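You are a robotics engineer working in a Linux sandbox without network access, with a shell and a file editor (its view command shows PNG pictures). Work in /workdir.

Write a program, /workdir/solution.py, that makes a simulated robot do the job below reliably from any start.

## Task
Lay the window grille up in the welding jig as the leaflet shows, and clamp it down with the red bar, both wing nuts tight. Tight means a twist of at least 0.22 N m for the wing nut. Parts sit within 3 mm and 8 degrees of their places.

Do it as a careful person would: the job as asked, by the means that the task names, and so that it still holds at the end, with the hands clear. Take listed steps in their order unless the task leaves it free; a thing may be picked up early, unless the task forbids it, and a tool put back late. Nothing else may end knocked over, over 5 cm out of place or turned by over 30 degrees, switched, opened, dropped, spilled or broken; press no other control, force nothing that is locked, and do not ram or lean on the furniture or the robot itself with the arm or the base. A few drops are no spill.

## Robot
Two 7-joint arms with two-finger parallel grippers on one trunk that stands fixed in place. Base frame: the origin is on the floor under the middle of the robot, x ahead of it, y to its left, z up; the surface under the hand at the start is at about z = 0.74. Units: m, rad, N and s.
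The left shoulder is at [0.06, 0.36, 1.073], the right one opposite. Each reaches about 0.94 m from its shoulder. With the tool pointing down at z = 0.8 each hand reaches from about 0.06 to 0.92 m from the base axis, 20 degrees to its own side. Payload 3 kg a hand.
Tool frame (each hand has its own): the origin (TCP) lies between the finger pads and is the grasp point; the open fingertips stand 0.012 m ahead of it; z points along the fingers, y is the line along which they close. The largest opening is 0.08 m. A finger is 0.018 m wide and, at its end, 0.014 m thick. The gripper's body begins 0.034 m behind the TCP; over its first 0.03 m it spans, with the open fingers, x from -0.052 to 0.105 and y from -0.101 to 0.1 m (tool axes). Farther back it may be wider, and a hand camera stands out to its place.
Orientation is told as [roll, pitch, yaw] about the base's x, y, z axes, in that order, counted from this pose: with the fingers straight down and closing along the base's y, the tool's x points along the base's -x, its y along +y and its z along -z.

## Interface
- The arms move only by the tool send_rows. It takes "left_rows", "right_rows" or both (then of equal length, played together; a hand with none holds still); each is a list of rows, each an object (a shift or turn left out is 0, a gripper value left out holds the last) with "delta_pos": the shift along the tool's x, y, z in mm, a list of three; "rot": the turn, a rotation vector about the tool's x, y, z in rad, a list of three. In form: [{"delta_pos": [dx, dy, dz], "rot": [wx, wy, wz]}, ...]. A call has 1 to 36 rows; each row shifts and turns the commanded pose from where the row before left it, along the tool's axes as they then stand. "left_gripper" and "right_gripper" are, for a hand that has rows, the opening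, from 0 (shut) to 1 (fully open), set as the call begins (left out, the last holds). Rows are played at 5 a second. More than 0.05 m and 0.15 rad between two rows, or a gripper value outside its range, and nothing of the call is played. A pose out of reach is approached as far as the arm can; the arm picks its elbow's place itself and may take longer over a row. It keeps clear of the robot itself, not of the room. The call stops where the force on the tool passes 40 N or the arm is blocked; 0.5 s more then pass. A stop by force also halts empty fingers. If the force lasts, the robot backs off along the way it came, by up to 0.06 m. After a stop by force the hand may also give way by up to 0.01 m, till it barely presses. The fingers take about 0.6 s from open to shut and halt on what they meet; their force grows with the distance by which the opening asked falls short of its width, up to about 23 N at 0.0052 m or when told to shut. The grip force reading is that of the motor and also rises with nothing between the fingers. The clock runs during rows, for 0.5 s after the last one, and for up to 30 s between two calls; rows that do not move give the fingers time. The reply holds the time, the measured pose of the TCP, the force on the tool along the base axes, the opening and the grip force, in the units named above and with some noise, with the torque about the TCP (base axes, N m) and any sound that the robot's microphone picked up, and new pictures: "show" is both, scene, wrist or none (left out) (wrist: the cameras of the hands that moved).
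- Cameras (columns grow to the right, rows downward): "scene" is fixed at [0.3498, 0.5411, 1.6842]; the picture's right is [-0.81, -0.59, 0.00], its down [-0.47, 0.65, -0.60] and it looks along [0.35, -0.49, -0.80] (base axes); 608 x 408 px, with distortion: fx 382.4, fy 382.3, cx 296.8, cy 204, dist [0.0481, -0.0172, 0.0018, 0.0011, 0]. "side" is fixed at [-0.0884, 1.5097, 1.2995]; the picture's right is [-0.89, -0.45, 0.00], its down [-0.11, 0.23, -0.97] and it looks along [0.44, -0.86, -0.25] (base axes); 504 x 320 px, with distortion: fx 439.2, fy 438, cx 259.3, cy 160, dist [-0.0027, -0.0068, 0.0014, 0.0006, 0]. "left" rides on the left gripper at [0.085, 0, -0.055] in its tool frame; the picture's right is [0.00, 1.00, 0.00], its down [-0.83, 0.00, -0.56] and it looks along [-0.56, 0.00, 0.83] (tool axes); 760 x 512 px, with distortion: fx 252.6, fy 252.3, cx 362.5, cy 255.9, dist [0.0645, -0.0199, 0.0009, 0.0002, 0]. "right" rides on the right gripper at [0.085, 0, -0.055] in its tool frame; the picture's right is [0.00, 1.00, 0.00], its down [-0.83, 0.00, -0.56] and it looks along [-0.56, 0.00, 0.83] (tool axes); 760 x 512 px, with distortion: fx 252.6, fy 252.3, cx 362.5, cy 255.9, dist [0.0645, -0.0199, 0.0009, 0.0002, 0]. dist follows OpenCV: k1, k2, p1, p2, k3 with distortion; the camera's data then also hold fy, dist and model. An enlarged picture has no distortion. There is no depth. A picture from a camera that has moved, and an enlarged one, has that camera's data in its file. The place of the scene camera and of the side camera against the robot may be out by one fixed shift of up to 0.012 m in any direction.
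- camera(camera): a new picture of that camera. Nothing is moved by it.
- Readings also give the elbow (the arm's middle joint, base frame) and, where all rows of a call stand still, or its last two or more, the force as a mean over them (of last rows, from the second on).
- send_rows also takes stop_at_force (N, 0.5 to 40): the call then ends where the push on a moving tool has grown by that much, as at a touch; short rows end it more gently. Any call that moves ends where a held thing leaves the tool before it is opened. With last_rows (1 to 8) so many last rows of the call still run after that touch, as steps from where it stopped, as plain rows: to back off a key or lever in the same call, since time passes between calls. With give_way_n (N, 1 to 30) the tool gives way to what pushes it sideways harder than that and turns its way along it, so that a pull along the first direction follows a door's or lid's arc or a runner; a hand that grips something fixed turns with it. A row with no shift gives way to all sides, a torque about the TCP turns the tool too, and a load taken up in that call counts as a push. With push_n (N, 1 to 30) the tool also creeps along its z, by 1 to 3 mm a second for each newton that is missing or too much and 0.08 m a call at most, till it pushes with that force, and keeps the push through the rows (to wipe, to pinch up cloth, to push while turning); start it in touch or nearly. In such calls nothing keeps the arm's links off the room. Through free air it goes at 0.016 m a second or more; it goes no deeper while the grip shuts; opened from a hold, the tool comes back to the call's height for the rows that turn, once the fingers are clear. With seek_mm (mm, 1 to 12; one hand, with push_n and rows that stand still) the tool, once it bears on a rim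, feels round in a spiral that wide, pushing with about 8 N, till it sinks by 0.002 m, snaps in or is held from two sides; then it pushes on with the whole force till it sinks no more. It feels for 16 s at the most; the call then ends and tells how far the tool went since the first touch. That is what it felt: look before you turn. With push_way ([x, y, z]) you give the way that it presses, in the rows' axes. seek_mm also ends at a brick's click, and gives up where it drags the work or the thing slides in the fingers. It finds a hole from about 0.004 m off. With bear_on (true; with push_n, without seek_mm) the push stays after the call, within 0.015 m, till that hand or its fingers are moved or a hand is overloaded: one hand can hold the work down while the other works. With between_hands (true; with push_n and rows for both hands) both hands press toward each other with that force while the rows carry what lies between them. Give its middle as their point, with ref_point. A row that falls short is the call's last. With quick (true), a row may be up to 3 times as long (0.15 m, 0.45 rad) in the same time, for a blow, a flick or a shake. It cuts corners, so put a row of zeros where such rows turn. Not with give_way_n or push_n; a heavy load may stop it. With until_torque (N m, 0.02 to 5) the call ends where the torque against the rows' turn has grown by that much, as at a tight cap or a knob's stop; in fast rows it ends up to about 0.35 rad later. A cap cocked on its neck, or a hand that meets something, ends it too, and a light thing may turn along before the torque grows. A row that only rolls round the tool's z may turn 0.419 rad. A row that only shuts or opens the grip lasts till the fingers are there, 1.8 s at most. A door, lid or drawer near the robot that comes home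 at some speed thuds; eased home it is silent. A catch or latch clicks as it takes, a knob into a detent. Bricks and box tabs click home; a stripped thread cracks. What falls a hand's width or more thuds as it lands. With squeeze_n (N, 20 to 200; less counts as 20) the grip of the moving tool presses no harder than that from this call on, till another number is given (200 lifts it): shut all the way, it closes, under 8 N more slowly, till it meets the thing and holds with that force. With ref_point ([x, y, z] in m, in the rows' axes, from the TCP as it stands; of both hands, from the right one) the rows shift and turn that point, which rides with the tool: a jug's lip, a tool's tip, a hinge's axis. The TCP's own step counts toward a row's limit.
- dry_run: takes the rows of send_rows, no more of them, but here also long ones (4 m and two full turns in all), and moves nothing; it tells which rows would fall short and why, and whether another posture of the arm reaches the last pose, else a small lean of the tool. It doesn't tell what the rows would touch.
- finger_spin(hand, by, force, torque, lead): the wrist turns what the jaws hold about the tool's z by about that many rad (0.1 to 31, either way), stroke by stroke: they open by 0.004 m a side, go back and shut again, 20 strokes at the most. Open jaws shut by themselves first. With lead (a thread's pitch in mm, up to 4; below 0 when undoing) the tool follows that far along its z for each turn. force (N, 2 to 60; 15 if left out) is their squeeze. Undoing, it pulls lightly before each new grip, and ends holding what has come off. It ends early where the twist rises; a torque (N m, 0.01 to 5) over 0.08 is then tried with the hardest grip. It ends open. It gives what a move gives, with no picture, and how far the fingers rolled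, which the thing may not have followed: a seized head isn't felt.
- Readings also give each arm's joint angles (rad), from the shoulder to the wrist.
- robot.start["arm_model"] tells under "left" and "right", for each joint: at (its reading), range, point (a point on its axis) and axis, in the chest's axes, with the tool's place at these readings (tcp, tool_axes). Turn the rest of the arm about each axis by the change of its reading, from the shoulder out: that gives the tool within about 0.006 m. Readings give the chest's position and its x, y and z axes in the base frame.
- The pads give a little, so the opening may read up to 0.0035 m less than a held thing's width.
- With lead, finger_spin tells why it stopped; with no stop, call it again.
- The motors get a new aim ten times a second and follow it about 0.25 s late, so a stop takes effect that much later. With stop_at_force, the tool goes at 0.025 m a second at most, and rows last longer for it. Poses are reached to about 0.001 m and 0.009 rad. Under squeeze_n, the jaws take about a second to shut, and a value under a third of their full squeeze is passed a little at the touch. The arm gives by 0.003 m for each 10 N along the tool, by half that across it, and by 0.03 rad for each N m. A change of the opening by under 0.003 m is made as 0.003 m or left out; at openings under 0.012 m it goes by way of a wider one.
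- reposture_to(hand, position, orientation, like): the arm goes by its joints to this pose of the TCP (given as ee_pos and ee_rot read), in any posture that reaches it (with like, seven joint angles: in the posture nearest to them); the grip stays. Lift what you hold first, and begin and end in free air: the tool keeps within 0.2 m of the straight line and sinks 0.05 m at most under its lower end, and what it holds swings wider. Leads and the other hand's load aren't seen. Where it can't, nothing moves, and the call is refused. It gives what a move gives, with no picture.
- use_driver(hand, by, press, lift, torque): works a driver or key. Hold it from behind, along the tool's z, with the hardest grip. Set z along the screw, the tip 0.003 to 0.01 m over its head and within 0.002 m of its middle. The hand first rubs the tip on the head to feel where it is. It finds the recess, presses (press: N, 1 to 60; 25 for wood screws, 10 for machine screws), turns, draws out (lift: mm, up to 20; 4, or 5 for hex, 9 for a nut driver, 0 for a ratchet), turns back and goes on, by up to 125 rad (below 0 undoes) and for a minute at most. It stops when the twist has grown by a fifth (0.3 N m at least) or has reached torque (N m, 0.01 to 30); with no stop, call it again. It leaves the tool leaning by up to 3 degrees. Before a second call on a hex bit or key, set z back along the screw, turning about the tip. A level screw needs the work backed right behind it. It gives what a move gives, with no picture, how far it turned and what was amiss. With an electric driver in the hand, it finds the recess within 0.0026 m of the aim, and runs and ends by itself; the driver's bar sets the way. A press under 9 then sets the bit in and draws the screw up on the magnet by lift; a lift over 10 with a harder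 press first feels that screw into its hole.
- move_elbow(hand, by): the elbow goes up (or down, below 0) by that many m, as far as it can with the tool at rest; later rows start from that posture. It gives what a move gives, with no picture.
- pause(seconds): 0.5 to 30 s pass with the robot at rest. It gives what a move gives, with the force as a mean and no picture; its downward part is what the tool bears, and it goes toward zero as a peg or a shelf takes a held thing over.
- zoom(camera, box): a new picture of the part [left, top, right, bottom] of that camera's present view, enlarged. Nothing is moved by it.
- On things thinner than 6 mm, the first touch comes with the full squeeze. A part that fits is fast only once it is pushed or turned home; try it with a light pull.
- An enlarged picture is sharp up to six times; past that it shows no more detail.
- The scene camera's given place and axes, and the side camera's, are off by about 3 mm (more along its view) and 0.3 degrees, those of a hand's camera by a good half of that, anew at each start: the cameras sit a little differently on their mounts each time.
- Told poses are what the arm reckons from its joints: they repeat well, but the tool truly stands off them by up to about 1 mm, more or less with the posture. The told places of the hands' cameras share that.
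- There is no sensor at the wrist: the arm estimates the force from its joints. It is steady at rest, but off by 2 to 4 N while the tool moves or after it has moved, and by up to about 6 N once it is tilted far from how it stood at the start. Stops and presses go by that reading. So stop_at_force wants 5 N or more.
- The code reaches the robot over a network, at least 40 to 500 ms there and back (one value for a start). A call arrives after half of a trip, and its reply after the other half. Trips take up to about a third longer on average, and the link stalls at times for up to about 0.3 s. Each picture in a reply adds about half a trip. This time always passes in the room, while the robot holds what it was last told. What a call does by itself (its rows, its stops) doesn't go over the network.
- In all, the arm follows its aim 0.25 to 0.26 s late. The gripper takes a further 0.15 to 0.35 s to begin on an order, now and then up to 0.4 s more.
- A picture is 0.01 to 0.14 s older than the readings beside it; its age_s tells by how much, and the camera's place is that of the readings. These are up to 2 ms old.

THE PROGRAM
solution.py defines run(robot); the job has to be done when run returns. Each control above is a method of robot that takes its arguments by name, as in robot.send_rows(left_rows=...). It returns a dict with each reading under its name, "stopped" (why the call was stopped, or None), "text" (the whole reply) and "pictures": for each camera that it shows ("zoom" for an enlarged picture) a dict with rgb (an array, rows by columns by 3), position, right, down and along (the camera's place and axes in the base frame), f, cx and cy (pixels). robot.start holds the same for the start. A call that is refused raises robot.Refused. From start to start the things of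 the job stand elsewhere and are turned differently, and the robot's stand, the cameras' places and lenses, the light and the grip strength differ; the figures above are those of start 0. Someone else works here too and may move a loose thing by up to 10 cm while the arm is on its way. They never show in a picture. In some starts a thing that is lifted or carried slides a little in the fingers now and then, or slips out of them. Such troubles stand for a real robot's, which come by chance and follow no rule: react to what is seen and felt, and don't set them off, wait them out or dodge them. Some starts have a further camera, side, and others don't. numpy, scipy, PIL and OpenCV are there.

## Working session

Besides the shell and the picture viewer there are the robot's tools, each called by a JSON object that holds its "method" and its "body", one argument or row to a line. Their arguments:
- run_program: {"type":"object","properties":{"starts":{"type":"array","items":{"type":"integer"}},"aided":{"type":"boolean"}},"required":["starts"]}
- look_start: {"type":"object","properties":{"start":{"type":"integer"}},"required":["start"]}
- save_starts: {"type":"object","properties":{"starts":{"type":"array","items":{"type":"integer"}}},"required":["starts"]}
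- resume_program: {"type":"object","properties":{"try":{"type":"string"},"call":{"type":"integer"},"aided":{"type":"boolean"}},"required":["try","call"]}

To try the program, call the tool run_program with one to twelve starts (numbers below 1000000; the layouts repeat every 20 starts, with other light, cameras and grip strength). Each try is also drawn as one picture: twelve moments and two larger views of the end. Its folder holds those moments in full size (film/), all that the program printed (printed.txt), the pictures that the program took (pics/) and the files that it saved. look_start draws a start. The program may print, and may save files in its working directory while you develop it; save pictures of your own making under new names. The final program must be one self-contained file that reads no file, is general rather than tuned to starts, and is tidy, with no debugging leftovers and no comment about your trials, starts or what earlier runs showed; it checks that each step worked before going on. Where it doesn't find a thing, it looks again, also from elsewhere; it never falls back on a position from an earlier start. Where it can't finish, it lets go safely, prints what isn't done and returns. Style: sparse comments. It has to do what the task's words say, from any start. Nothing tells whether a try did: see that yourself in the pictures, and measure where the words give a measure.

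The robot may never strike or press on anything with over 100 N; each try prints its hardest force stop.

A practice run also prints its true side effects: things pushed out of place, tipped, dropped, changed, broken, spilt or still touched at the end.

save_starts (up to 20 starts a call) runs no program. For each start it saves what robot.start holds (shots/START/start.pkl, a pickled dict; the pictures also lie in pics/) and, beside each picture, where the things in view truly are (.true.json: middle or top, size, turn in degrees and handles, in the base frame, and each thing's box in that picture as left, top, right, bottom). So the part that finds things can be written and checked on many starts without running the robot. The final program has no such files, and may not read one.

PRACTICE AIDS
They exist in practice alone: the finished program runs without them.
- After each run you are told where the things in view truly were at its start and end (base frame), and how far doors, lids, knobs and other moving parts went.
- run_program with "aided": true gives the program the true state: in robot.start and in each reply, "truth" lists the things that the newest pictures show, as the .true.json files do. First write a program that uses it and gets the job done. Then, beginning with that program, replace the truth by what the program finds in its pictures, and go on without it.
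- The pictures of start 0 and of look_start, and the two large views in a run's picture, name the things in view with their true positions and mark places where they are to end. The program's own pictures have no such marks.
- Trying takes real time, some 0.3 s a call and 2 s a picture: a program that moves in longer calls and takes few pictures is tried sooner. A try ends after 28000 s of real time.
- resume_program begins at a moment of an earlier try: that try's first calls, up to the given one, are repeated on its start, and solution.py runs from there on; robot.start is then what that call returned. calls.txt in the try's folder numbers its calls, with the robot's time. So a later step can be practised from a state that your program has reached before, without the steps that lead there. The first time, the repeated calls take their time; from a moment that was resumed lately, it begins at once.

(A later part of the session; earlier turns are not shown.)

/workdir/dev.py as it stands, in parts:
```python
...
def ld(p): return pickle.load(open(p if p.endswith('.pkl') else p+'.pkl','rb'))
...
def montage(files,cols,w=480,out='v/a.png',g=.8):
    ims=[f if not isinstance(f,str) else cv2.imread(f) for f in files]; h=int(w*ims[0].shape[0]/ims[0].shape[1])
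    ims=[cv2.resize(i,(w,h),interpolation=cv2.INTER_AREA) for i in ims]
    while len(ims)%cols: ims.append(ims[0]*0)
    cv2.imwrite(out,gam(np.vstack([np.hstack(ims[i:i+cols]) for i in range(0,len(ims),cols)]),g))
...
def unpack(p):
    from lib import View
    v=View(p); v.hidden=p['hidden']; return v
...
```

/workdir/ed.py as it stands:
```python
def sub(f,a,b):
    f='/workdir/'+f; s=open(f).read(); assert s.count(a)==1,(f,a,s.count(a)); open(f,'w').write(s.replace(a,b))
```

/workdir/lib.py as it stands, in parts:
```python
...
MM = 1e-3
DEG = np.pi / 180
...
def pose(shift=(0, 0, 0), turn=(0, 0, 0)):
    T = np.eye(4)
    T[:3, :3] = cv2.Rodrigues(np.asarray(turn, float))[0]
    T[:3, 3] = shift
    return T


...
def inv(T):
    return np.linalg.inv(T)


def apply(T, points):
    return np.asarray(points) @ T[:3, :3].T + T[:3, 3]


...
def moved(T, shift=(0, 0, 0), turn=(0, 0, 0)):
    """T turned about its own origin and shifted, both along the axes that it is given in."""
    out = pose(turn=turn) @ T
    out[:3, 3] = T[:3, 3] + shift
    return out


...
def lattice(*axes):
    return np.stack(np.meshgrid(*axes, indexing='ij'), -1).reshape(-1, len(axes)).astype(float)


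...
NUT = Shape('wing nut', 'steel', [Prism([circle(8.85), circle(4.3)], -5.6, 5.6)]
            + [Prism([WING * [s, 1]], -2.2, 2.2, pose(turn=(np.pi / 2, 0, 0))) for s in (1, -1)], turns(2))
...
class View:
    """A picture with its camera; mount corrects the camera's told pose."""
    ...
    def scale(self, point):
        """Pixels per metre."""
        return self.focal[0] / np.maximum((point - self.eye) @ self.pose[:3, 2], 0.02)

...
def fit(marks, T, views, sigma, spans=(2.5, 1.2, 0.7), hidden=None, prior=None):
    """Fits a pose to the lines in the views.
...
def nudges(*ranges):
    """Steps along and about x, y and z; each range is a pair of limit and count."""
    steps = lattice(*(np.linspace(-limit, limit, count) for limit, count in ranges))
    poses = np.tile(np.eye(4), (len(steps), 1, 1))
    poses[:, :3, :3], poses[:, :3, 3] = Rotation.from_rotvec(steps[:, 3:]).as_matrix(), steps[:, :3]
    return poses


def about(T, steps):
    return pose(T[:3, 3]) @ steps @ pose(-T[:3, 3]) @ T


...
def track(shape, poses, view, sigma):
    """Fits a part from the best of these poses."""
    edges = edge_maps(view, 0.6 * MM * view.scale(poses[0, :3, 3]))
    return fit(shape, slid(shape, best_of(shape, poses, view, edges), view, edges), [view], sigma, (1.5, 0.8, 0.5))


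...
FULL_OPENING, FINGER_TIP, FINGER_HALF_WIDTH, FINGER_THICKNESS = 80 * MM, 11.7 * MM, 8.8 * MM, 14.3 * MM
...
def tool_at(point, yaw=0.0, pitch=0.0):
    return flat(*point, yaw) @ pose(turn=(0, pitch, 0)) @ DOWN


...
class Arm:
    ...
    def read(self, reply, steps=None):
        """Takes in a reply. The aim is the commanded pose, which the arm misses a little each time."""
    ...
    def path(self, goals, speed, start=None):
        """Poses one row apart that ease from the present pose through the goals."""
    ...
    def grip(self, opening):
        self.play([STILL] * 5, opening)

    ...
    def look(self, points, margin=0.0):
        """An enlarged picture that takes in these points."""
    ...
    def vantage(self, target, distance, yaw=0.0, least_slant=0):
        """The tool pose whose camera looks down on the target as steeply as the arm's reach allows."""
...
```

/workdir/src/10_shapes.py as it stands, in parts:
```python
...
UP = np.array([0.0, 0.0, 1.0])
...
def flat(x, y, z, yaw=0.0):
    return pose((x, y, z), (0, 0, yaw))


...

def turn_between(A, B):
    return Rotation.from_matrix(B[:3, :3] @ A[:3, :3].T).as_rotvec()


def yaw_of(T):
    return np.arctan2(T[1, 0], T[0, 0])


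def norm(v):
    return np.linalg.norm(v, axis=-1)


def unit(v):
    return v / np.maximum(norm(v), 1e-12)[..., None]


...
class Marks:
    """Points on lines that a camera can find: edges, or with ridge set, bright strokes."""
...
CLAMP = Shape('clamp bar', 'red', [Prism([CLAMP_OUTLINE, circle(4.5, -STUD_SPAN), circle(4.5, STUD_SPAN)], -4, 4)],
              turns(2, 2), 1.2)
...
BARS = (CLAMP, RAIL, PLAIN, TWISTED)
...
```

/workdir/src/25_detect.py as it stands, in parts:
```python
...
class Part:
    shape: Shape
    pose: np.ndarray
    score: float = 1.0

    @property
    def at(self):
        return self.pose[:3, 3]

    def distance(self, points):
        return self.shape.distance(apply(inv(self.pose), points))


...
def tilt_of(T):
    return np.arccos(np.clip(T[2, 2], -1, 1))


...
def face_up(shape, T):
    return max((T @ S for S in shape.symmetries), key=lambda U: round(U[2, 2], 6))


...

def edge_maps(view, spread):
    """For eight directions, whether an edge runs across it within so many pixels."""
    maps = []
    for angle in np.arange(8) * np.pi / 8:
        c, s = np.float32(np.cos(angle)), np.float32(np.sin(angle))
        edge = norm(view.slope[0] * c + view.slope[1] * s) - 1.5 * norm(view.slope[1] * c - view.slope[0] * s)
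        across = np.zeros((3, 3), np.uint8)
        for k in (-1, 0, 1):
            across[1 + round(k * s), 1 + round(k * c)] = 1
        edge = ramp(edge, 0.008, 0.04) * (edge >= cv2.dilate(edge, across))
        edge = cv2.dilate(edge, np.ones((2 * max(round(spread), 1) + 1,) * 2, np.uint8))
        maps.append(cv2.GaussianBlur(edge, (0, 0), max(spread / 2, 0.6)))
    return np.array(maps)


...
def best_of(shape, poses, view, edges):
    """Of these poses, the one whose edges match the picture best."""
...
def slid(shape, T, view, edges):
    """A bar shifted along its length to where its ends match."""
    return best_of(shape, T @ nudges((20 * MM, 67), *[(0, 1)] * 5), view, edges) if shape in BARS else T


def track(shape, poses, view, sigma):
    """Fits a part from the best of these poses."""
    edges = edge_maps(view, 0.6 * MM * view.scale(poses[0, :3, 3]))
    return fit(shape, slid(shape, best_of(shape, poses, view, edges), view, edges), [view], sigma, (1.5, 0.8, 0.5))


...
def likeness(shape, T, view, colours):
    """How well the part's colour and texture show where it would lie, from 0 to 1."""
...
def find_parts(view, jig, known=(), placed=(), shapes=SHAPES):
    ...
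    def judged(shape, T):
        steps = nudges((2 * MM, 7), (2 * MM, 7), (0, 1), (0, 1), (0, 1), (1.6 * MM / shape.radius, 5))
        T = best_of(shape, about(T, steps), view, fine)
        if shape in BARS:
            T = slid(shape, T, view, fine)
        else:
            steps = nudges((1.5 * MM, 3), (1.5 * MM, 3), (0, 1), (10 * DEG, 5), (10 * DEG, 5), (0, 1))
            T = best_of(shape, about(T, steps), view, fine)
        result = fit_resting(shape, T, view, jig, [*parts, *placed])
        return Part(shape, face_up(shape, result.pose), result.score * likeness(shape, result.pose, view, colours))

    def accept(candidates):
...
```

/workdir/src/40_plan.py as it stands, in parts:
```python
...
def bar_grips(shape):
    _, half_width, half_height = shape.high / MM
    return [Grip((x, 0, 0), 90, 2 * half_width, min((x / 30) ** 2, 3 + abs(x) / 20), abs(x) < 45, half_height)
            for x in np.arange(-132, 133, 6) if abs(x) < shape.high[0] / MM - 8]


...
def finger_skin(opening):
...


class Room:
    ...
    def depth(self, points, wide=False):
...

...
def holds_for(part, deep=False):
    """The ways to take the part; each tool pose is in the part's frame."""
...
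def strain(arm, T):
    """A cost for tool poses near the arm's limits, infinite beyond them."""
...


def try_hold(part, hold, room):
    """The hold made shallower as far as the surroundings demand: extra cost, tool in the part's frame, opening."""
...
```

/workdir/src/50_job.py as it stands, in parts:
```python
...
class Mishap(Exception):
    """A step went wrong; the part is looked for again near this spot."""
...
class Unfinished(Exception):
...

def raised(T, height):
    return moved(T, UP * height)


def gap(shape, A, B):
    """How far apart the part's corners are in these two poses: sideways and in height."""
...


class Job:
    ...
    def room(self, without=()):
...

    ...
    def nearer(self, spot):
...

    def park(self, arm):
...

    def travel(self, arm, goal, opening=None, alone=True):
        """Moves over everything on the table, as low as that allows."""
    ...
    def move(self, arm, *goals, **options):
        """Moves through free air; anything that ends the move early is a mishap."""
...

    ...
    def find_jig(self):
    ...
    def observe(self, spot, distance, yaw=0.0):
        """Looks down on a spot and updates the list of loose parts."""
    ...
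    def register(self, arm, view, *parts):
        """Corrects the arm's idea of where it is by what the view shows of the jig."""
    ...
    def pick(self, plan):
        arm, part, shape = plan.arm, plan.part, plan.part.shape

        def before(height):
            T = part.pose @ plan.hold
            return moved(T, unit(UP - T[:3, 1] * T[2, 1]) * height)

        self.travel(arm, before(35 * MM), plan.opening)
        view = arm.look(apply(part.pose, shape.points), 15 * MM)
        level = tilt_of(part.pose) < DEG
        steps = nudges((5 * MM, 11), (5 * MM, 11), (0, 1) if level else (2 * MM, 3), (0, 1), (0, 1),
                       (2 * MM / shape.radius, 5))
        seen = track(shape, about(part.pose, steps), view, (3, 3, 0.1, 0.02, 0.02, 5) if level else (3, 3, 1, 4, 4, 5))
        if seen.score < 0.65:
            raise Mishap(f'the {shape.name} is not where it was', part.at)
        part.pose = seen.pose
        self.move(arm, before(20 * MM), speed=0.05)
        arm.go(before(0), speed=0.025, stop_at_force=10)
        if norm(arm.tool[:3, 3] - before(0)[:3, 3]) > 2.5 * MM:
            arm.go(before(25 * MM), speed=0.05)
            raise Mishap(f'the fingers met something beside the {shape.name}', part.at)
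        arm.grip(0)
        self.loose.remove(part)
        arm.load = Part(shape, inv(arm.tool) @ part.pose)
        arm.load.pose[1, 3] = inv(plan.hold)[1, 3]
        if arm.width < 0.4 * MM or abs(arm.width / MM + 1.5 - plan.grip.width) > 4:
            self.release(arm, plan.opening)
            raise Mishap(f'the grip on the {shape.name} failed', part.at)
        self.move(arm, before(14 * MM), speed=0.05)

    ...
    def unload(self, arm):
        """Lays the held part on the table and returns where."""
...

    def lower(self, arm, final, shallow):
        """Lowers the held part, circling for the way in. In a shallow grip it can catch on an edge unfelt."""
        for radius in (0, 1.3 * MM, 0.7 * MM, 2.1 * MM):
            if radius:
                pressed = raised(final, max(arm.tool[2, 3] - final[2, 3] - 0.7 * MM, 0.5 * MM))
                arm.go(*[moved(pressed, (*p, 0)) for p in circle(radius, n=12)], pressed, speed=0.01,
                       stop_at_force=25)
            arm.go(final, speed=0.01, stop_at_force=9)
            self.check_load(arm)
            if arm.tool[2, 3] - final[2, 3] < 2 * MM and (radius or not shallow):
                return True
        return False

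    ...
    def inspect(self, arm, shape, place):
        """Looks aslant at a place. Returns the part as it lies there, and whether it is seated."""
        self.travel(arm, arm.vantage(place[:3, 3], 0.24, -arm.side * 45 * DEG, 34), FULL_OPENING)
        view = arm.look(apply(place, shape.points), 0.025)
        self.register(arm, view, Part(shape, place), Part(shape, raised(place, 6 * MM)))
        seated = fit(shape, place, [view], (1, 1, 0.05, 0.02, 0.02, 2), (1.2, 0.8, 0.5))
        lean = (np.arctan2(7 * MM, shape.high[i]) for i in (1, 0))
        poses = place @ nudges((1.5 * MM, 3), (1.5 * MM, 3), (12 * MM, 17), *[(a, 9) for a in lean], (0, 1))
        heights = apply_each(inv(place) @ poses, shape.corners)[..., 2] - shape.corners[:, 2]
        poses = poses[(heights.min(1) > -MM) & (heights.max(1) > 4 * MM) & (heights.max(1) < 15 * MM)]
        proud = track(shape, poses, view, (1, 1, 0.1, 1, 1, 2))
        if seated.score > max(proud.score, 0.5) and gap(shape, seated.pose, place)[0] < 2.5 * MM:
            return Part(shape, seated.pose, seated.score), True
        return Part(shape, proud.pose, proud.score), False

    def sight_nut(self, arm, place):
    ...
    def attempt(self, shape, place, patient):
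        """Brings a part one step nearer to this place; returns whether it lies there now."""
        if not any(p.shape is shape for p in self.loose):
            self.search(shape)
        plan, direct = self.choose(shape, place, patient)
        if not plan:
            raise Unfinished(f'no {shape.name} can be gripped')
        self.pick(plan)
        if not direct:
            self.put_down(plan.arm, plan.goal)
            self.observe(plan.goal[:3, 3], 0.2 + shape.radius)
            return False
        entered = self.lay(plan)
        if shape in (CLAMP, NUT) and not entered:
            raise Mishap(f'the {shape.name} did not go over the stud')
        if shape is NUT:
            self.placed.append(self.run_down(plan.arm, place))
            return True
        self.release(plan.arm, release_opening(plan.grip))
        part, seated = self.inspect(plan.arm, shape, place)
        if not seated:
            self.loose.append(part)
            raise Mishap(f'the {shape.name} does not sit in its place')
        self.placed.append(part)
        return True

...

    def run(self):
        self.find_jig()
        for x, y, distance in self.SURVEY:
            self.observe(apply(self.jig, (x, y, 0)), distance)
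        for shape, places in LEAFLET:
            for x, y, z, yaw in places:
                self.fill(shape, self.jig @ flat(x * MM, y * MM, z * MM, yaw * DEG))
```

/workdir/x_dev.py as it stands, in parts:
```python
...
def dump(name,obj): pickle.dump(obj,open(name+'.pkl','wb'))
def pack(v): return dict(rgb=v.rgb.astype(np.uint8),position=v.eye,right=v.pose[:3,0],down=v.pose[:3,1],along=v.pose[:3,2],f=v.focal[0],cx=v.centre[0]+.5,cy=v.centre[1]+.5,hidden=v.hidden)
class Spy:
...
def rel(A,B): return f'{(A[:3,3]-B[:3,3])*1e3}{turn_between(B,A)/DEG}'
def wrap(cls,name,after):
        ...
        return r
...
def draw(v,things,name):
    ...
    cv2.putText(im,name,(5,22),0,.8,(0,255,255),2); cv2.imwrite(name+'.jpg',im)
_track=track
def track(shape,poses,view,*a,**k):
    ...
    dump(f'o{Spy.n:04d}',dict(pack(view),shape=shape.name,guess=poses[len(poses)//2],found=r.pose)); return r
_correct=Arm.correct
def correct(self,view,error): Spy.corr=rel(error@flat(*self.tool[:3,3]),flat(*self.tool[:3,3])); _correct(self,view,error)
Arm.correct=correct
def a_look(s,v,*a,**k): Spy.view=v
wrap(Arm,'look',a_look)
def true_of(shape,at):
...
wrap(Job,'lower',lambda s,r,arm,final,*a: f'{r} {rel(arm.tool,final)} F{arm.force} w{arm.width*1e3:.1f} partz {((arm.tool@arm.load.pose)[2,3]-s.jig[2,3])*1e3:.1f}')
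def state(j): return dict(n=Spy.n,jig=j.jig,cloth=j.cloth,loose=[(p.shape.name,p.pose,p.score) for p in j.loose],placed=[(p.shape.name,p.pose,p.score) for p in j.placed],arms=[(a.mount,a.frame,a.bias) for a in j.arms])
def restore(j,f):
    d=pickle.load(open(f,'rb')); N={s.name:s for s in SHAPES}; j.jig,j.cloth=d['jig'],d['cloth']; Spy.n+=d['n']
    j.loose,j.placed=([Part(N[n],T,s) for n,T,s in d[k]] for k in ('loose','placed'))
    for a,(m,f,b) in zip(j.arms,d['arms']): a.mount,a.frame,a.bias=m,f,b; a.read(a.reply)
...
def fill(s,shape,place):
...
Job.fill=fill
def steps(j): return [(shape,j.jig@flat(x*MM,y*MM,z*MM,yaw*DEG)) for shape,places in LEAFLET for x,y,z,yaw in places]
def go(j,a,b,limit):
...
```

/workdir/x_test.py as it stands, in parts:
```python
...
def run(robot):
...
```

View /workdir/v/a.png

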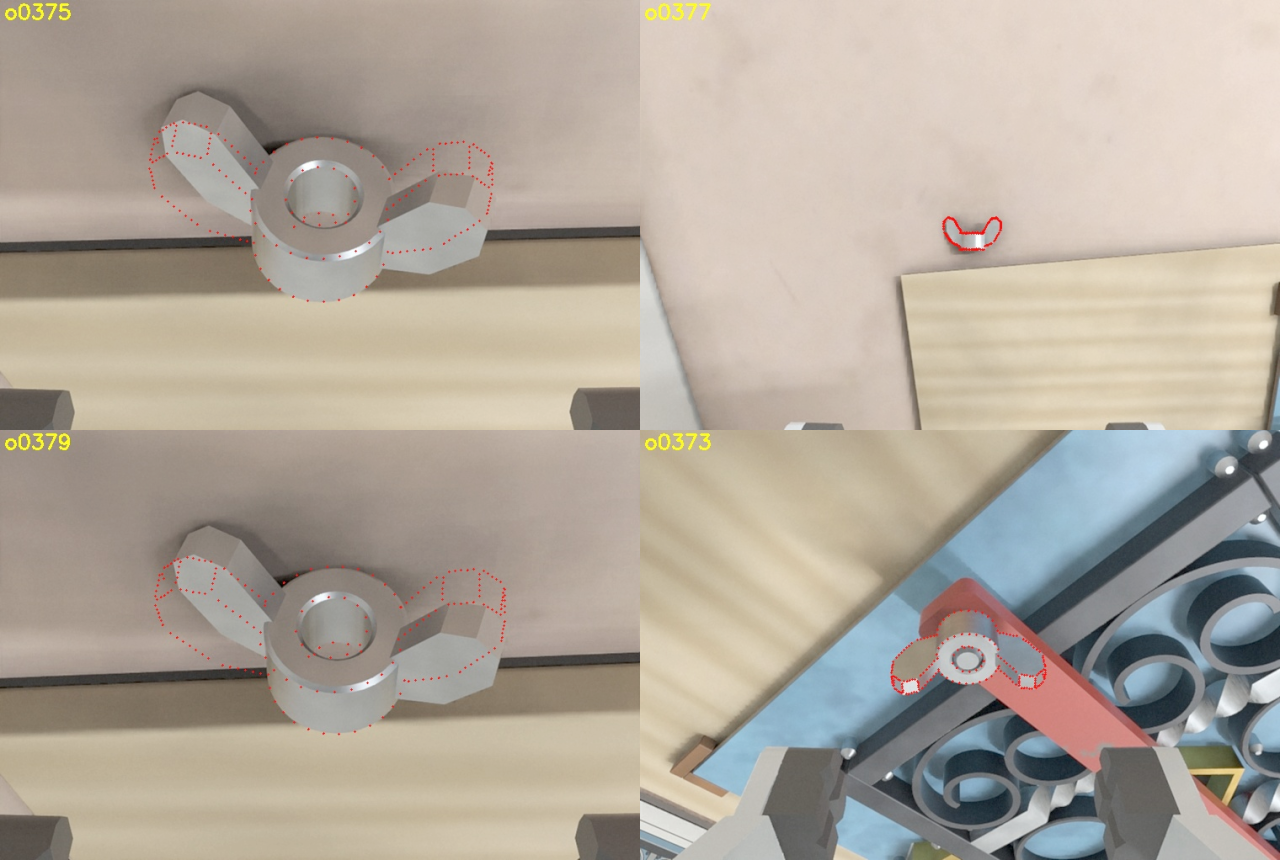

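```bash
cd /workdir; export OMP_NUM_THREADS=1 OPENBLAS_NUM_THREADS=1; cat > t6.py <<'EOF'
from dev import *
from lib import *
import lib
np.set_printoptions(precision=2,suppress=True)
_em=edge_maps
lib.edge_maps=lambda v,s: cached(v,round(s*2)/2)
cached=functools.lru_cache(4)(_em)
for f,g in (('o0379','o0377'),('o0383','o0381'),('o0387','o0385')):
    d=ld('runs/020_start0/'+f); v=unpack(d); T=d['guess']; far=unpack(ld('runs/020_start0/'+g)); jig=ld('runs/020_start0/'+g)['jig']
    t0=time.time()
    steps = nudges((4 * MM, 9), (4 * MM, 9), (0, 1), (0, 1), (0, 1), (2 * MM / NUT.radius, 3))
    R=[track(NUT,about(moved(T,turn=(a,b,0)),steps),v,(3,3,1,6,6,6)) for a,b in lattice(*[np.linspace(-24,24,5)*DEG]*2)]
    print(np.array([r.score for r in R]),time.time()-t0)
    b=max(R,key=lambda r:r.score); print(b.pose[2,:3],(b.pose-T)[:3,3]*1e3,apply(inv(jig)@b.pose,NUT.corners)[:,2].min()*1e3)
    s=fit(NUT,b.pose,[v,far],(5,5,5,6,6,6)); print('two',s.score,s.pose[2,:3],(s.pose-T)[:3,3]*1e3,apply(inv(jig)@s.pose,NUT.corners)[:,2].min()*1e3)
    s=fit(NUT,b.pose,[v],(9,9,9,6,6,6)); print('one',s.score,s.pose[2,:3],(s.pose-T)[:3,3]*1e3,apply(inv(jig)@s.pose,NUT.corners)[:,2].min()*1e3)
EOF
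python t6.py
python -c "
from dev import *
ims=[]
for s in (42,47,49,53):
    d=ld(f'runs/006_start{s}/data'); ims.append(d['l1']['rgb'][:,:,::-1].copy())
    print(s,[(t['name'],t['centre'],t.get('size'),t['yaw']) for t in d['T'] if t['centre'][1]>0.40])
montage(ims,2,640)
"; tail -3 runs/016_start0/calls.txt
```

```text
[0.31 0.37 0.39 0.28 0.36 0.38 0.33 0.34 0.33 0.41 0.48 0.54 0.42 0.41
 0.44 0.53 0.94 0.94 0.94 0.39 0.41 0.53 0.64 0.54 0.41] 0.4588756561279297
[-0.34  0.94 -0.  ] [0.32 1.36 0.28] -16.092632475741524
two 0.8953306366111605 [-0.34  0.94 -0.  ] [0.39 1.37 0.26] -16.153523381666265
one 0.943515606974697 [-0.34  0.94 -0.  ] [0.32 1.38 0.29] -16.113400750137554
[0.37 0.38 0.35 0.3  0.37 0.33 0.36 0.39 0.34 0.41 0.44 0.56 0.43 0.38
 0.49 0.39 0.57 0.92 0.5  0.4  0.4  0.53 0.93 0.61 0.41] 0.4230508804321289
[-0.34  0.94 -0.01] [-0.36 -0.84  0.22] -16.015511619042794
two 0.8605942033662267 [-0.34  0.94 -0.01] [-0.13 -0.91  0.07] -16.09794506998814
one 0.9241228620985776 [-0.34  0.94 -0.  ] [-0.38 -0.86  0.22] -15.985790090300382
[0.26 0.32 0.42 0.31 0.34 0.35 0.37 0.39 0.3  0.42 0.43 0.6  0.45 0.41
 0.45 0.48 0.96 0.97 0.97 0.39 0.39 0.7  0.97 0.56 0.36] 0.43251752853393555
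[-0.34  0.94 -0.  ] [0.16 0.99 0.36] -16.062027437997077
two 0.8363654208021923 [-0.34  0.94 -0.  ] [0.33 0.96 0.27] -16.149105855596005
one 0.9689866431361671 [-0.34  0.94 -0.  ] [0.17 1.   0.37] -16.083142774937055
42 [('long rail', [0.674, 0.431, 0.746], [0.012, 0.219, 0.012], -89.0)]
47 [('clamp bar', [0.646, 0.423, 0.744], [0.022, 0.284, 0.008], 91.0)]
49 [('plain bar', [0.8, 0.419, 0.746], [0.012, 0.168, 0.012], -90.0)]
53 [('long rail', [0.718, 0.425, 0.746], [0.012, 0.219, 0.012], 92.0)]
384 855.1 s zoom
385 858.9 s send_rows
386 859.1 s zoom
```

View /workdir/v/a.png

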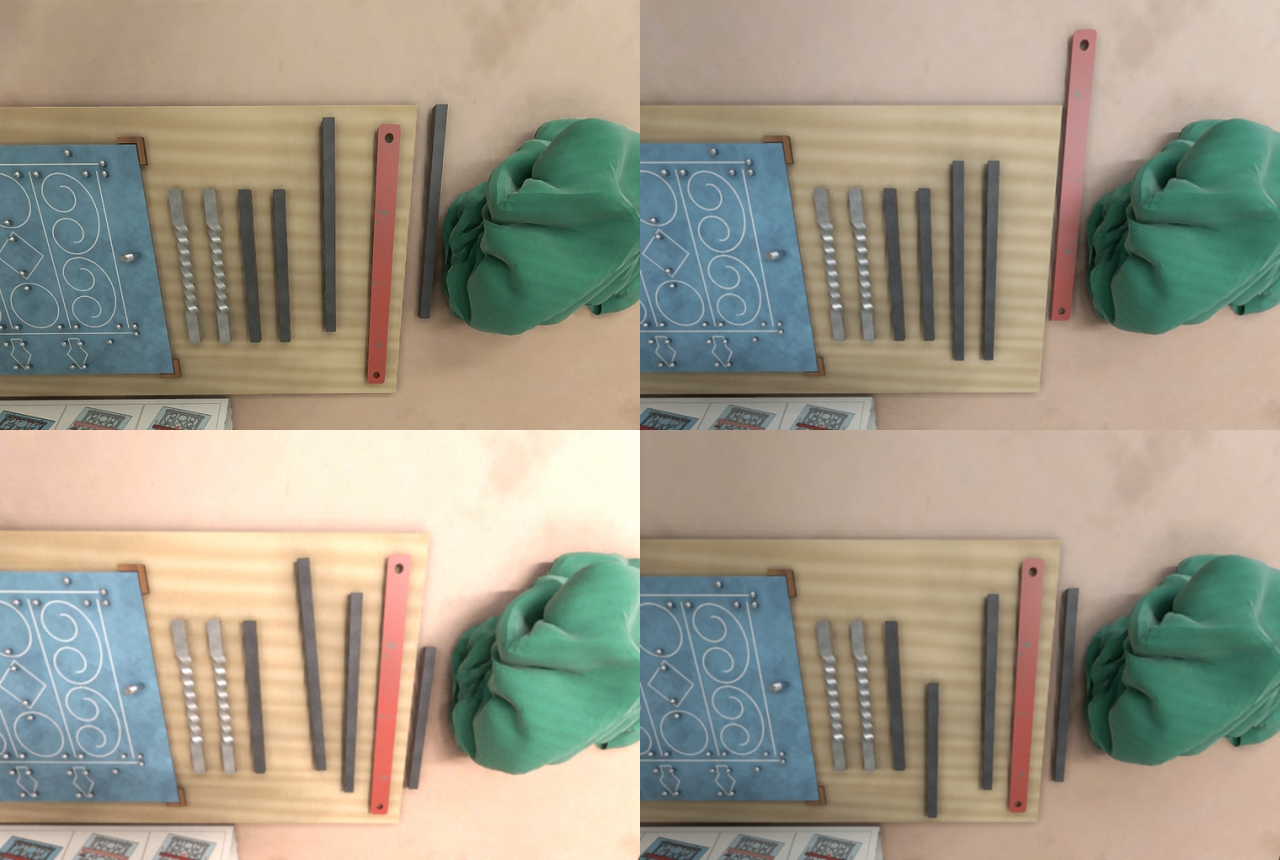

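```bash
cd /workdir; export OMP_NUM_THREADS=1 OPENBLAS_NUM_THREADS=1
cat > e1.py <<'EOF'
from ed import sub
sub('src/25_detect.py','''    score: float = 1.0

    @property''','''    score: float = 1.0
    view: View = None

    @property''')
sub('src/25_detect.py','''def edge_maps(view, spread):''','''@functools.lru_cache(3)
def edge_maps(view, spread):''')
sub('src/25_detect.py','''    edges = edge_maps(view, 0.6 * MM * view.scale(poses[0, :3, 3]))
    return fit(shape, slid(shape, best_of(shape, poses, view, edges), view, edges), [view], sigma, (1.5, 0.8, 0.5))
''','''    edges = edge_maps(view, round(0.6 * MM * view.scale(poses[len(poses) // 2, :3, 3])))
    return fit(shape, slid(shape, best_of(shape, poses, view, edges), view, edges), [view], sigma, (1.5, 0.8, 0.5))


def find_again(part, view):
    """Fits a loose part in a close view. If it fits badly, it may lean otherwise or lie higher than it seemed."""
    shape, level = part.shape, tilt_of(part.pose) < DEG
    spin = (2 * MM / shape.radius, 5)
    steps = nudges((5 * MM, 11), (5 * MM, 11), (0, 1) if level else (2 * MM, 3), (0, 1), (0, 1), spin)
    seen = track(shape, about(part.pose, steps), view, (3, 3, 0.1, 0.02, 0.02, 5) if level else (3, 3, 1, 4, 4, 5))
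    if seen.score > 0.85 and level:
        return seen
    ray = unit(part.view.eye - part.at)
    axes = flat(0, 0, 0, yaw_of(part.pose))[:3, :2].T * [[24 * DEG], [min(24 * DEG, 12 * MM / shape.radius)]]
    steps = nudges((3 * MM, 5), (3 * MM, 5), (0, 1), (0, 1), (0, 1), (spin[0], 3))
    steps = np.concatenate([pose(ray * up * MM) @ steps for up in range(-4, 15, 3)])
    wide = max((track(shape, about(moved(part.pose, turn=tilt @ axes), steps), view, (3, 3, 2, 6, 6, 6))
                for tilt in lattice(*[np.linspace(-1, 1, 5)] * 2)), key=lambda result: result.score)
    if wide.score < seen.score + 0.08 and level:
        return seen
    wide = max(wide, seen, key=lambda result: result.score)
    both = fit(shape, wide.pose, [view, part.view], (5, 5, 5, 6, 6, 6))
    return fit(shape, both.pose, [view], (3, 3, 0.3, 2, 2, 3), (1.2, 0.7)) if both.score > 0.65 else wide
''')
sub('src/25_detect.py','''        return Part(shape, face_up(shape, result.pose), result.score * likeness(shape, result.pose, view, colours))
''','''        score = result.score * likeness(shape, result.pose, view, colours)
        return Part(shape, face_up(shape, result.pose), score, view)
''')
sub('src/40_plan.py','''for x in np.arange(-132, 133, 6) if abs(x) < shape.high[0] / MM - 8]''','''for x in np.arange(-54, 55, 6)]''')
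open('/workdir/src/40_plan.py','a').write('''

def way_out(arm, part, way, room):
    """How far the part has to slide this way until it can be gripped, or None if something is in its path."""
    holds = [h for h in holds_for(part, deep=True) if h.pitch == 0 and h.grip.firm]
    core = apply(part.pose, 0.7 * part.shape.sparse)
    for length in np.arange(0.02, 0.26, 0.015):
        there = Part(part.shape, moved(part.pose, way * length))
        if room.depth(core + way * (length + 0.015 + 0.3 * part.shape.radius)) > 0:
            return None
        if any(strain(arm, there.pose @ h.tool) + try_hold(there, h, room)[0] < 1 for h in holds):
            return length + 0.015
    return None


def plan_shoves(arm, part, room):
    """Ways to push a hemmed-in part into the open with shut fingers: cost, first and last tool pose."""
    corners, skin = apply(part.pose, part.shape.corners), finger_skin(0)
    bottom, top = corners[:, 2].min(), corners[:, 2].max()
    outward = unit(np.cross(part.at - arm.shoulder, UP))
    for angle in yaw_of(part.pose) + np.arange(0, 360, 180 if part.shape in BARS else 30) * DEG:
        way = flat(0, 0, 0, angle)[:3, 0]
        length = way_out(arm, part, way, room)
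        for quarter, lean, aside in itertools.product(range(4), range(0, 31, 5), (0, -4, 4)) if length else ():
            T = moved(tool_at(part.at, angle + quarter * np.pi / 2), np.cross(UP, way) * aside * MM, outward * lean * DEG)
            T = raised(T, bottom + 2.5 * MM - apply(T, skin)[:, 2].min())
            tips = apply(T, skin)
            start = moved(T, way * ((corners @ way).min() - (tips[tips[:, 2] < top + MM] @ way).max() - 7 * MM))
            end = moved(start, way * (length + 7 * MM))
            cost = strain(arm, start) + strain(arm, end) + length / 0.1 + lean / 15 + abs(aside) / 4 + 1 - quarter % 2
            if np.isfinite(cost):
                rise = max(0, *(room.rise(moved(start, way * s), 0) for s in np.arange(0, length + 0.02, 0.015)))
                if rise < top - bottom - 6 * MM:
                    yield cost + rise / (3 * MM), raised(start, rise), raised(end, rise)
''')
sub('src/50_job.py','''def raised(T, height):
    return moved(T, UP * height)


''','')
sub('src/10_shapes.py','''def turn_between(A, B):''','''def raised(T, height):
    return moved(T, UP * height)


def turn_between(A, B):''')
sub('src/50_job.py','''        view = arm.look(apply(part.pose, shape.points), 15 * MM)
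        level = tilt_of(part.pose) < DEG
        steps = nudges((5 * MM, 11), (5 * MM, 11), (0, 1) if level else (2 * MM, 3), (0, 1), (0, 1),
                       (2 * MM / shape.radius, 5))
        seen = track(shape, about(part.pose, steps), view, (3, 3, 0.1, 0.02, 0.02, 5) if level else (3, 3, 1, 4, 4, 5))
        if seen.score < 0.65:
            raise Mishap(f'the {shape.name} is not where it was', part.at)
        part.pose = seen.pose
''','''        seen = find_again(part, arm.look(apply(part.pose, shape.points), 15 * MM))
        if seen.score < 0.65:
            raise Mishap(f'the {shape.name} is not where it was', part.at)
        planned, part.pose = part.pose, seen.pose
        if norm(turn_between(planned, part.pose)) > 8 * DEG or self.room([part]).rise(before(0), plan.opening) > 2 * MM:
            raise Mishap(f'the {shape.name} needs another grip')
''')
sub('src/50_job.py','''    def lower(self, arm, final, shallow):''','''    def shove(self, shape):
        """Pushes a part that cannot be gripped where it lies into the open."""
        parts = [p for p in self.loose if p.shape is shape]
        shoves = [(*shove, arm, part) for part in parts for arm in self.arms
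                  for shove in plan_shoves(arm, part, self.room([part]))]
        if not shoves:
            raise Mishap(f'no {shape.name} can be gripped', parts[0].at)
        _, start, end, arm, part = min(shoves, key=lambda shove: shove[0])
        self.travel(arm, raised(start, 0.025), 0)
        if arm.go(start, speed=0.025, stop_at_force=10):
            arm.go(end, moved(end, unit(start[:3, 3] - end[:3, 3]) * 5 * MM), speed=0.025, stop_at_force=15)
        self.move(arm, raised(arm.tool, 0.04), speed=0.05)
        self.observe(part.at + arm.tool[:3, 3] - start[:3, 3], 0.22 + shape.radius)

    def lower(self, arm, final, shallow):''')
sub('src/50_job.py','''        return Part(shape, proud.pose, proud.score), False
''','''        return Part(shape, proud.pose, proud.score, view), False

    def review(self):
        """Looks the whole grille over; a part that has come out of its place counts as loose again."""
        arm = self.nearer(self.jig[:3, 3])
        self.travel(arm, arm.vantage(self.jig[:3, 3], 0.3, -arm.side * 45 * DEG, 30), FULL_OPENING)
        view = arm.look(np.vstack([apply(p.pose, p.shape.corners) for p in self.placed]), 0.01)
        self.register(arm, view)
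        for part in list(self.placed):
            shape, top = part.shape, part.shape.points[:, 2] > 5 * MM
            seen = fit(Marks(shape.points[top], shape.tangents[top]), part.pose, [view], (1, 1, 0.05, 0.02, 0.02, 2),
                       (1.2, 0.8))
            if seen.score < 0.65 or gap(shape, seen.pose, part.pose)[0] > 2 * MM:
                self.placed.remove(part)
                place = min(self.open_places(), key=lambda step: norm(step[1][:3, 3] - part.at))[1]
                part, seated = self.inspect(arm, shape, place)
                (self.placed if seated else self.loose).append(part)
''')
sub('src/50_job.py','''            raise Unfinished(f'no {shape.name} can be gripped')
        self.pick(plan)''','''            self.shove(shape)
            return False
        self.pick(plan)''')
s=open('/workdir/src/50_job.py').read()
s=s[:s.index('    def run(self):')]+'''    def places(self):
        return [(shape, self.jig @ flat(x * MM, y * MM, z * MM, yaw * DEG))
                for shape, places in LEAFLET for x, y, z, yaw in places]

    def open_places(self):
        return [(shape, place) for shape, place in self.places()
                if not any(p.shape is shape and norm(p.at - place[:3, 3]) < 0.015 for p in self.placed)]

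    def survey(self):
        self.find_jig()
        for x, y, distance in self.SURVEY:
            self.observe(apply(self.jig, (x, y, 0)), distance)

    def assemble(self):
        reviews = 0
        while self.open_places():
            if self.open_places()[0][0] is CLAMP and reviews < 4:
                self.review()
                reviews += 1
            self.fill(*self.open_places()[0])
        first, second = (place for shape, place in self.places() if shape is NUT)
        for place in (second, first, second):
            self.tighten(place)

    def clear_hands(self):
        for arm in sorted(self.arms, key=lambda arm: not arm.load):
            if arm.load:
                self.unload(arm)
            self.park(arm)
'''
open('/workdir/src/50_job.py','w').write(s)
EOF
python e1.py
python - <<'EOF'
import re
s=open('/workdir/x_dev.py').read()
s=s.replace("loose=[(p.shape.name,p.pose,p.score) for p in j.loose],placed=[(p.shape.name,p.pose,p.score) for p in j.placed]","loose=[(p.shape.name,p.pose,p.score,getattr(p.view,'file',None)) for p in j.loose],placed=[(p.shape.name,p.pose,p.score) for p in j.placed]")
s=s.replace("    j.loose,j.placed=([Part(N[n],T,s) for n,T,s in d[k]] for k in ('loose','placed'))","""    def vw(o):
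        import glob,os
        fs=[g for g in sorted(glob.glob('/workdir/runs/*_'+f.split('/')[-2].split('_')[1]+f'/{o}.pkl')) if os.path.dirname(g)<=os.path.dirname(f)]
        p=pickle.load(open(fs[-1],'rb')); v=View(p); v.hidden=p['hidden']; v.file=o; return v
    j.loose,j.placed=([Part(N[e[0]],e[1],e[2],vw(e[3]) if len(e)>3 and e[3] else None) for e in d[k]] for k in ('loose','placed'))""")
s=s.replace("def a_look(s,v,*a,**k): Spy.view=v","def a_look(s,v,*a,**k): Spy.view=v; v.file=f'o{Spy.n:04d}'")
a=s.index('_track=track'); b=s.index('_correct=Arm.correct')
s=s[:a]+'''def note(view,shape,guess,found): draw(view,[(shape,found)],view.file); dump(view.file,dict(pack(view),shape=shape.name,guess=guess,found=found))
_track=track; quiet=[0]
def track(shape,poses,view,*a,**k):
    r=_track(shape,poses,view,*a,**k)
    if not quiet[0]: print(f'  #{Spy.n} track {r.score:.2f}',rel(r.pose,poses[len(poses)//2])); note(view,shape,poses[len(poses)//2],r.pose)
    return r
_again=find_again
def find_again(part,view):
    quiet[0]=1; r=_again(part,view); quiet[0]=0
    print(f'  #{Spy.n} again {r.score:.2f}',rel(r.pose,part.pose),true_of(part.shape,part.at)); note(view,part.shape,part.pose,r.pose); return r
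'''+s[b:]
a=s.index('def steps(j)')
s=s[:a]+'''def go(j,limit,survey=False):
    count=[0]; _init=Mishap.__init__
    def init(s,what,spot=None):
        count[0]+=1
        if count[0]>limit: raise Unfinished(what)
        _init(s,what,spot)
    Mishap.__init__=init
    try:
        if survey: j.survey()
        j.assemble(); j.clear_hands(); print('DONE',Spy.n,'mishaps',count[0])
    except Exception as e: dump(f'state{Spy.n}',state(j)); print('UNFINISHED',Spy.n,repr(e),'' if isinstance(e,Unfinished) else traceback.format_exc()[-600:])
_tighten=Job.tighten
def tighten(s,place): print(f'#{Spy.n} == tighten'); dump(f'state{Spy.n}',state(s)); _tighten(s,place)
Job.tighten=tighten
wrap(Job,'shove',lambda s,r,*a:'done')
wrap(Job,'review',lambda s,r,*a:f'{len(s.placed)}')
import builtins
def print(*a):
    builtins.print(*a,file=open('log.txt','a'))
    if str(a[0]).startswith(('DONE','UNFIN')): builtins.print(*a)
'''
open('/workdir/x_dev.py','w').write(s)
EOF
cat > mk.sh <<'EOF'
#!/bin/sh
# mk.sh LIMIT [RUN CALL] [extra statement]
cd /workdir
if [ -z "$2" ]; then echo "def run(robot): go(Job(Spy(robot)),$1,True)" | cat x_dev.py - > x_test.py
else echo "def run(robot): j=Job(Spy(robot)); restore(j,'/workdir/runs/$2/state$3.pkl'); ${4:-pass}; go(j,$1)" | cat x_dev.py - > x_test.py; fi
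sh build.sh x_test.py; python -c "import solution"
EOF
sh mk.sh 4 020_start0 373 "j.observe(j.loose[0].at,0.24)"
```

```text
(no output)
```

{"method": "resume_program", "body": {
  "try": "020_start0",
  "call": 373,
  "aided": true
}}

```text
start 0: the program ran to its end; ended at 1337 s after 107 calls; force stops 0; side effects: none; picture: runs/021_start0/film.png
truly, at the start (base frame, m): long rail middle [0.725, 0.301, 0.756], turned -90.0 degrees; long rail middle [0.725, 0.337, 0.756], turned -90.0 degrees; plain bar middle [0.725, 0.229, 0.756], turned -90.0 degrees; plain bar middle [0.725, 0.265, 0.756], turned -90.0 degrees; twisted bar middle [0.725, 0.157, 0.756], turned -90.0 degrees; twisted bar middle [0.725, 0.193, 0.756], turned -90.0 degrees; iron scroll middle [0.823, -0.235, 0.756], turned -90.0 degrees; iron scroll middle [0.823, -0.321, 0.756], turned -90.0 degrees; iron scroll middle [0.883, -0.419, 0.756], turned -45.0 degrees; iron scroll middle [0.709, -0.235, 0.756], turned -90.0 degrees; iron ring middle [0.723, -0.321, 0.756], turned -90.0 degrees; iron ring middle [0.758, -0.434, 0.756], turned -13.0 degrees; brass diamond middle [0.609, -0.235, 0.756], turned -90.0 degrees; brass spear tip middle [0.431, -0.252, 0.746], turned -68.0 degrees; brass spear tip middle [0.524, -0.202, 0.746], turned -38.0 degrees; clamp bar middle [0.727, 0.392, 0.754], turned 83.0 degrees
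truly, at the end (base frame, m): long rail middle [0.797, -0.025, 0.762], turned 180.0 degrees; long rail middle [0.616, -0.024, 0.762], turned 180.0 degrees; plain bar middle [0.707, 0.079, 0.762], turned -90.0 degrees; plain bar middle [0.707, -0.129, 0.762], turned 90.0 degrees; twisted bar middle [0.707, 0.01, 0.762], turned -90.0 degrees; twisted bar middle [0.707, -0.06, 0.762], turned -90.0 degrees; iron scroll middle [0.749, 0.045, 0.762], turned -90.0 degrees; iron scroll middle [0.748, -0.094, 0.762], turned 90.0 degrees; iron scroll middle [0.664, 0.045, 0.762], turned -90.0 degrees; iron scroll middle [0.665, -0.094, 0.762], turned 90.0 degrees; iron ring middle [0.65, -0.026, 0.762], turned -63.0 degrees; iron ring middle [0.763, -0.025, 0.762], turned 10.0 degrees; brass diamond middle [0.707, -0.025, 0.762], turned -89.0 degrees; brass spear tip middle [0.824, 0.01, 0.762], turned -90.0 degrees; brass spear tip middle [0.823, -0.059, 0.762], turned -91.0 degrees; clamp bar middle [0.707, -0.024, 0.772], turned 0.0 degrees
UNFINISHED 480 Mishap('the right arm was stopped on its way') on.py", line 1356, in travel
    self.park(self.other(arm))
    ~~~~~~~~~^^^^^^^^^^^^^^^^^
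  File "solution.py", line 1351, in park
    self.travel(arm, rest, alone=False)
    ~~~~~~~~~~~^^^^^^^^^^^^^^^^^^^^^^^^
  File "solution.py", line 1368, in travel
    self.move(arm, *route, goal, speed=0.12 if arm.load else 0.22, opening=opening)
    ~~~~~~~~~^^^^^^^^^^^^^^^^^^^^^^^^^^^^^^^^^^^^^^^^^^^^^^^^^^^^^^^^^^^^^^^^^^^^^^
  File "solution.py", line 1375, in move
    raise Mishap(f'the {arm.name} arm was stopped on its way', arm.tool[:3, 3])
<run_path>.Mishap: the right arm was stopped on its way
```

```bash
cd /workdir; cat runs/021_start0/log.txt
```

```text
  #377 observe wi66/t90
#377 == 17 wing nut cpu2
  #377 choose False r c1.6 at[ 545.  -399.9  747.7] t90 g0/0/40 o52 tcp11 p70 roll15 sl69
  #379 again 0.95 [0.1 0.8 0.4][16.  -1.6  0.9] 
the wing nut needs another grip; trying again
  #379 choose False r c1.6 at[ 545.1 -399.1  748.1] t90 g0/0/40 o52 tcp11 p70 roll15 sl69
  #381 again 0.96 [0.1 0.2 0.2][ 0.  -0.  -0.1] 
  #384 grip 37.9
  #391 observe wi89
  #391 choose True l c0.0 at[488.   -2.6 744.5] t0 g0/0/40 o52 tcp13 p0 roll0 sl110
  #394 again 0.89 [-1.4 -2.2  0. ][ 0.  -0.   0.3] 
  #397 grip 39.4
  #400 track 0.99 [-1.2  0.3  0.8][ 0.2 -0.1  0.2]
  #402 track 0.98 [-0.2  0.   0.1][-0.  -0.2  0.1]
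  #406 lower True [-0.4 -0.4  1.9][-0.   0.2  0.3] F[-0.3  2.5  2.8] w39.4 partz 34.4
  #411 track 0.97 [-0.8  0.  -1.7][0.  0.  2.5]
#411 == tighten
  #413 track 0.94 [-0.9  0.  -1.5][-0.   0.   2.3]
  #416 grip 18.0
   stroke [-0.22, 0.22, -0.13] [-1.6  0.6 -0.9] 0.018 210.76242625596697
  #420 track 0.90 [-0.  -0.2 -3.1][  0.    0.  -27.6]
  #423 grip 18.0
    #424 ! ['stopped in row 23 (left hand): the torque grew by the amount asked']
   stroke [-0.1, 0.13, 0.24] [-0.3  0.2 -1.4] 0.018 169.89775444605854
  #427 track 0.94 [-0.  -0.2 -3.4][ 0.   0.  18.5]
  #430 grip 18.0
    #431 ! ['stopped in row 7 (left hand): the torque grew by the amount asked']
   stroke [-0.11, 0.26, -0.12] [ 0.8  1.  -1. ] 0.0178 39.68437323731323
  #434 track 0.91 [-1.  -0.1 -2. ][-0.   0.  13.8]
  #437 grip 18.0
    #438 ! ['stopped in row 8 (left hand): the torque grew by the amount asked']
   stroke [-0.09, 0.12, 0.1] [-1.3  1.5 -0.8] 0.0175 40.05196745680189
  #441 track 0.94 [-1.  -0.  -2.1][-0.  -0.   5.6]
  #444 grip 18.0
    #445 ! ['stopped in row 7 (left hand): the torque grew by the amount asked']
   stroke [-0.21, 0.1, 0.12] [-1.7 -0.7 -0.6] 0.0175 38.3261884490747
  #448 track 0.94 [-1.   0.  -2.1][-0.  -0.  -0.9]
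  #451 grip 18.0
    #452 ! ['stopped in row 6 (left hand): the torque grew by the amount asked']
   stroke [-0.04, 0.17, 0.2] [-0.5 -0.7  2.1] 0.0182 36.75249353832701
  #455 track 0.93 [-1.   0.  -2.3][-0. -0. -1.]
#455 == tighten
  #458 track 0.96 [ 0.1  0.8 -2.4][  0.    0.  -43.5]
  #461 grip 18.0
   stroke [0.04, 0.02, 0.14] [ 1.7  3.4 -1.3] 0.0168 215.95060031165565
  #465 track 0.91 [ 0.1  1.  -2. ][  0.    0.  -55.5]
  #468 grip 18.0
    #469 ! ['stopped in row 20 (right hand): the torque grew by the amount asked']
   stroke [0.19, -0.02, 0.65] [ 0.3 -2.5 -2.1] 0.0185 134.64343680245935
  #472 track 0.91 [ 1.   0.2 -4.1][-0.  -0.  27.7]
  #475 grip 18.0
    #476 ! ['stopped in row 8 (right hand): the torque grew by the amount asked']
   stroke [0.05, 0.08, 0.77] [ 0.7 -2.2  0.5] 0.0185 38.10950754668917
  #479 track 0.90 [ 1.   0.2 -4.1][-0.  -0.  27.7]
#479 == tighten
    #480 ! ['stopped in row 10 (right hand): the arm was blocked']
UNFINISHED 480 Mishap('the right arm was stopped on its way') on.py", line 1356, in travel
    self.park(self.other(arm))
    ~~~~~~~~~^^^^^^^^^^^^^^^^^
  File "solution.py", line 1351, in park
    self.travel(arm, rest, alone=False)
    ~~~~~~~~~~~^^^^^^^^^^^^^^^^^^^^^^^^
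  File "solution.py", line 1368, in travel
    self.move(arm, *route, goal, speed=0.12 if arm.load else 0.22, opening=opening)
    ~~~~~~~~~^^^^^^^^^^^^^^^^^^^^^^^^^^^^^^^^^^^^^^^^^^^^^^^^^^^^^^^^^^^^^^^^^^^^^^
  File "solution.py", line 1375, in move
    raise Mishap(f'the {arm.name} arm was stopped on its way', arm.tool[:3, 3])
<run_path>.Mishap: the right arm was stopped on its way
```

```bash
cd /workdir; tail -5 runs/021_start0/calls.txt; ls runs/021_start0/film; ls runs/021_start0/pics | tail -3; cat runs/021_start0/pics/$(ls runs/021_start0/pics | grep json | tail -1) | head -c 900
```

```text
476 1327.6 s send_rows
477 1329.9 s send_rows
478 1332.5 s send_rows
479 1332.7 s zoom
480 1336.7 s send_rows
00_782s.png
01_876s.png
02_876s.png
03_942s.png
04_994s.png
05_1085s.png
06_1085s.png
07_1151s.png
08_1211s.png
09_1278s.png
10_1278s.png
11_1337s.png
536_zoom.png
543_zoom.json
543_zoom.png
{"position": [0.6225, -0.141, 0.8838], "right": [0.1732, 0.9849, 0.0042], "down": [0.8118, -0.1452, 0.5656], "along": [0.5577, -0.0945, -0.8247], "f": 573.0, "cx": 384.3, "cy": 207.1, "age_s": 0.105}
```

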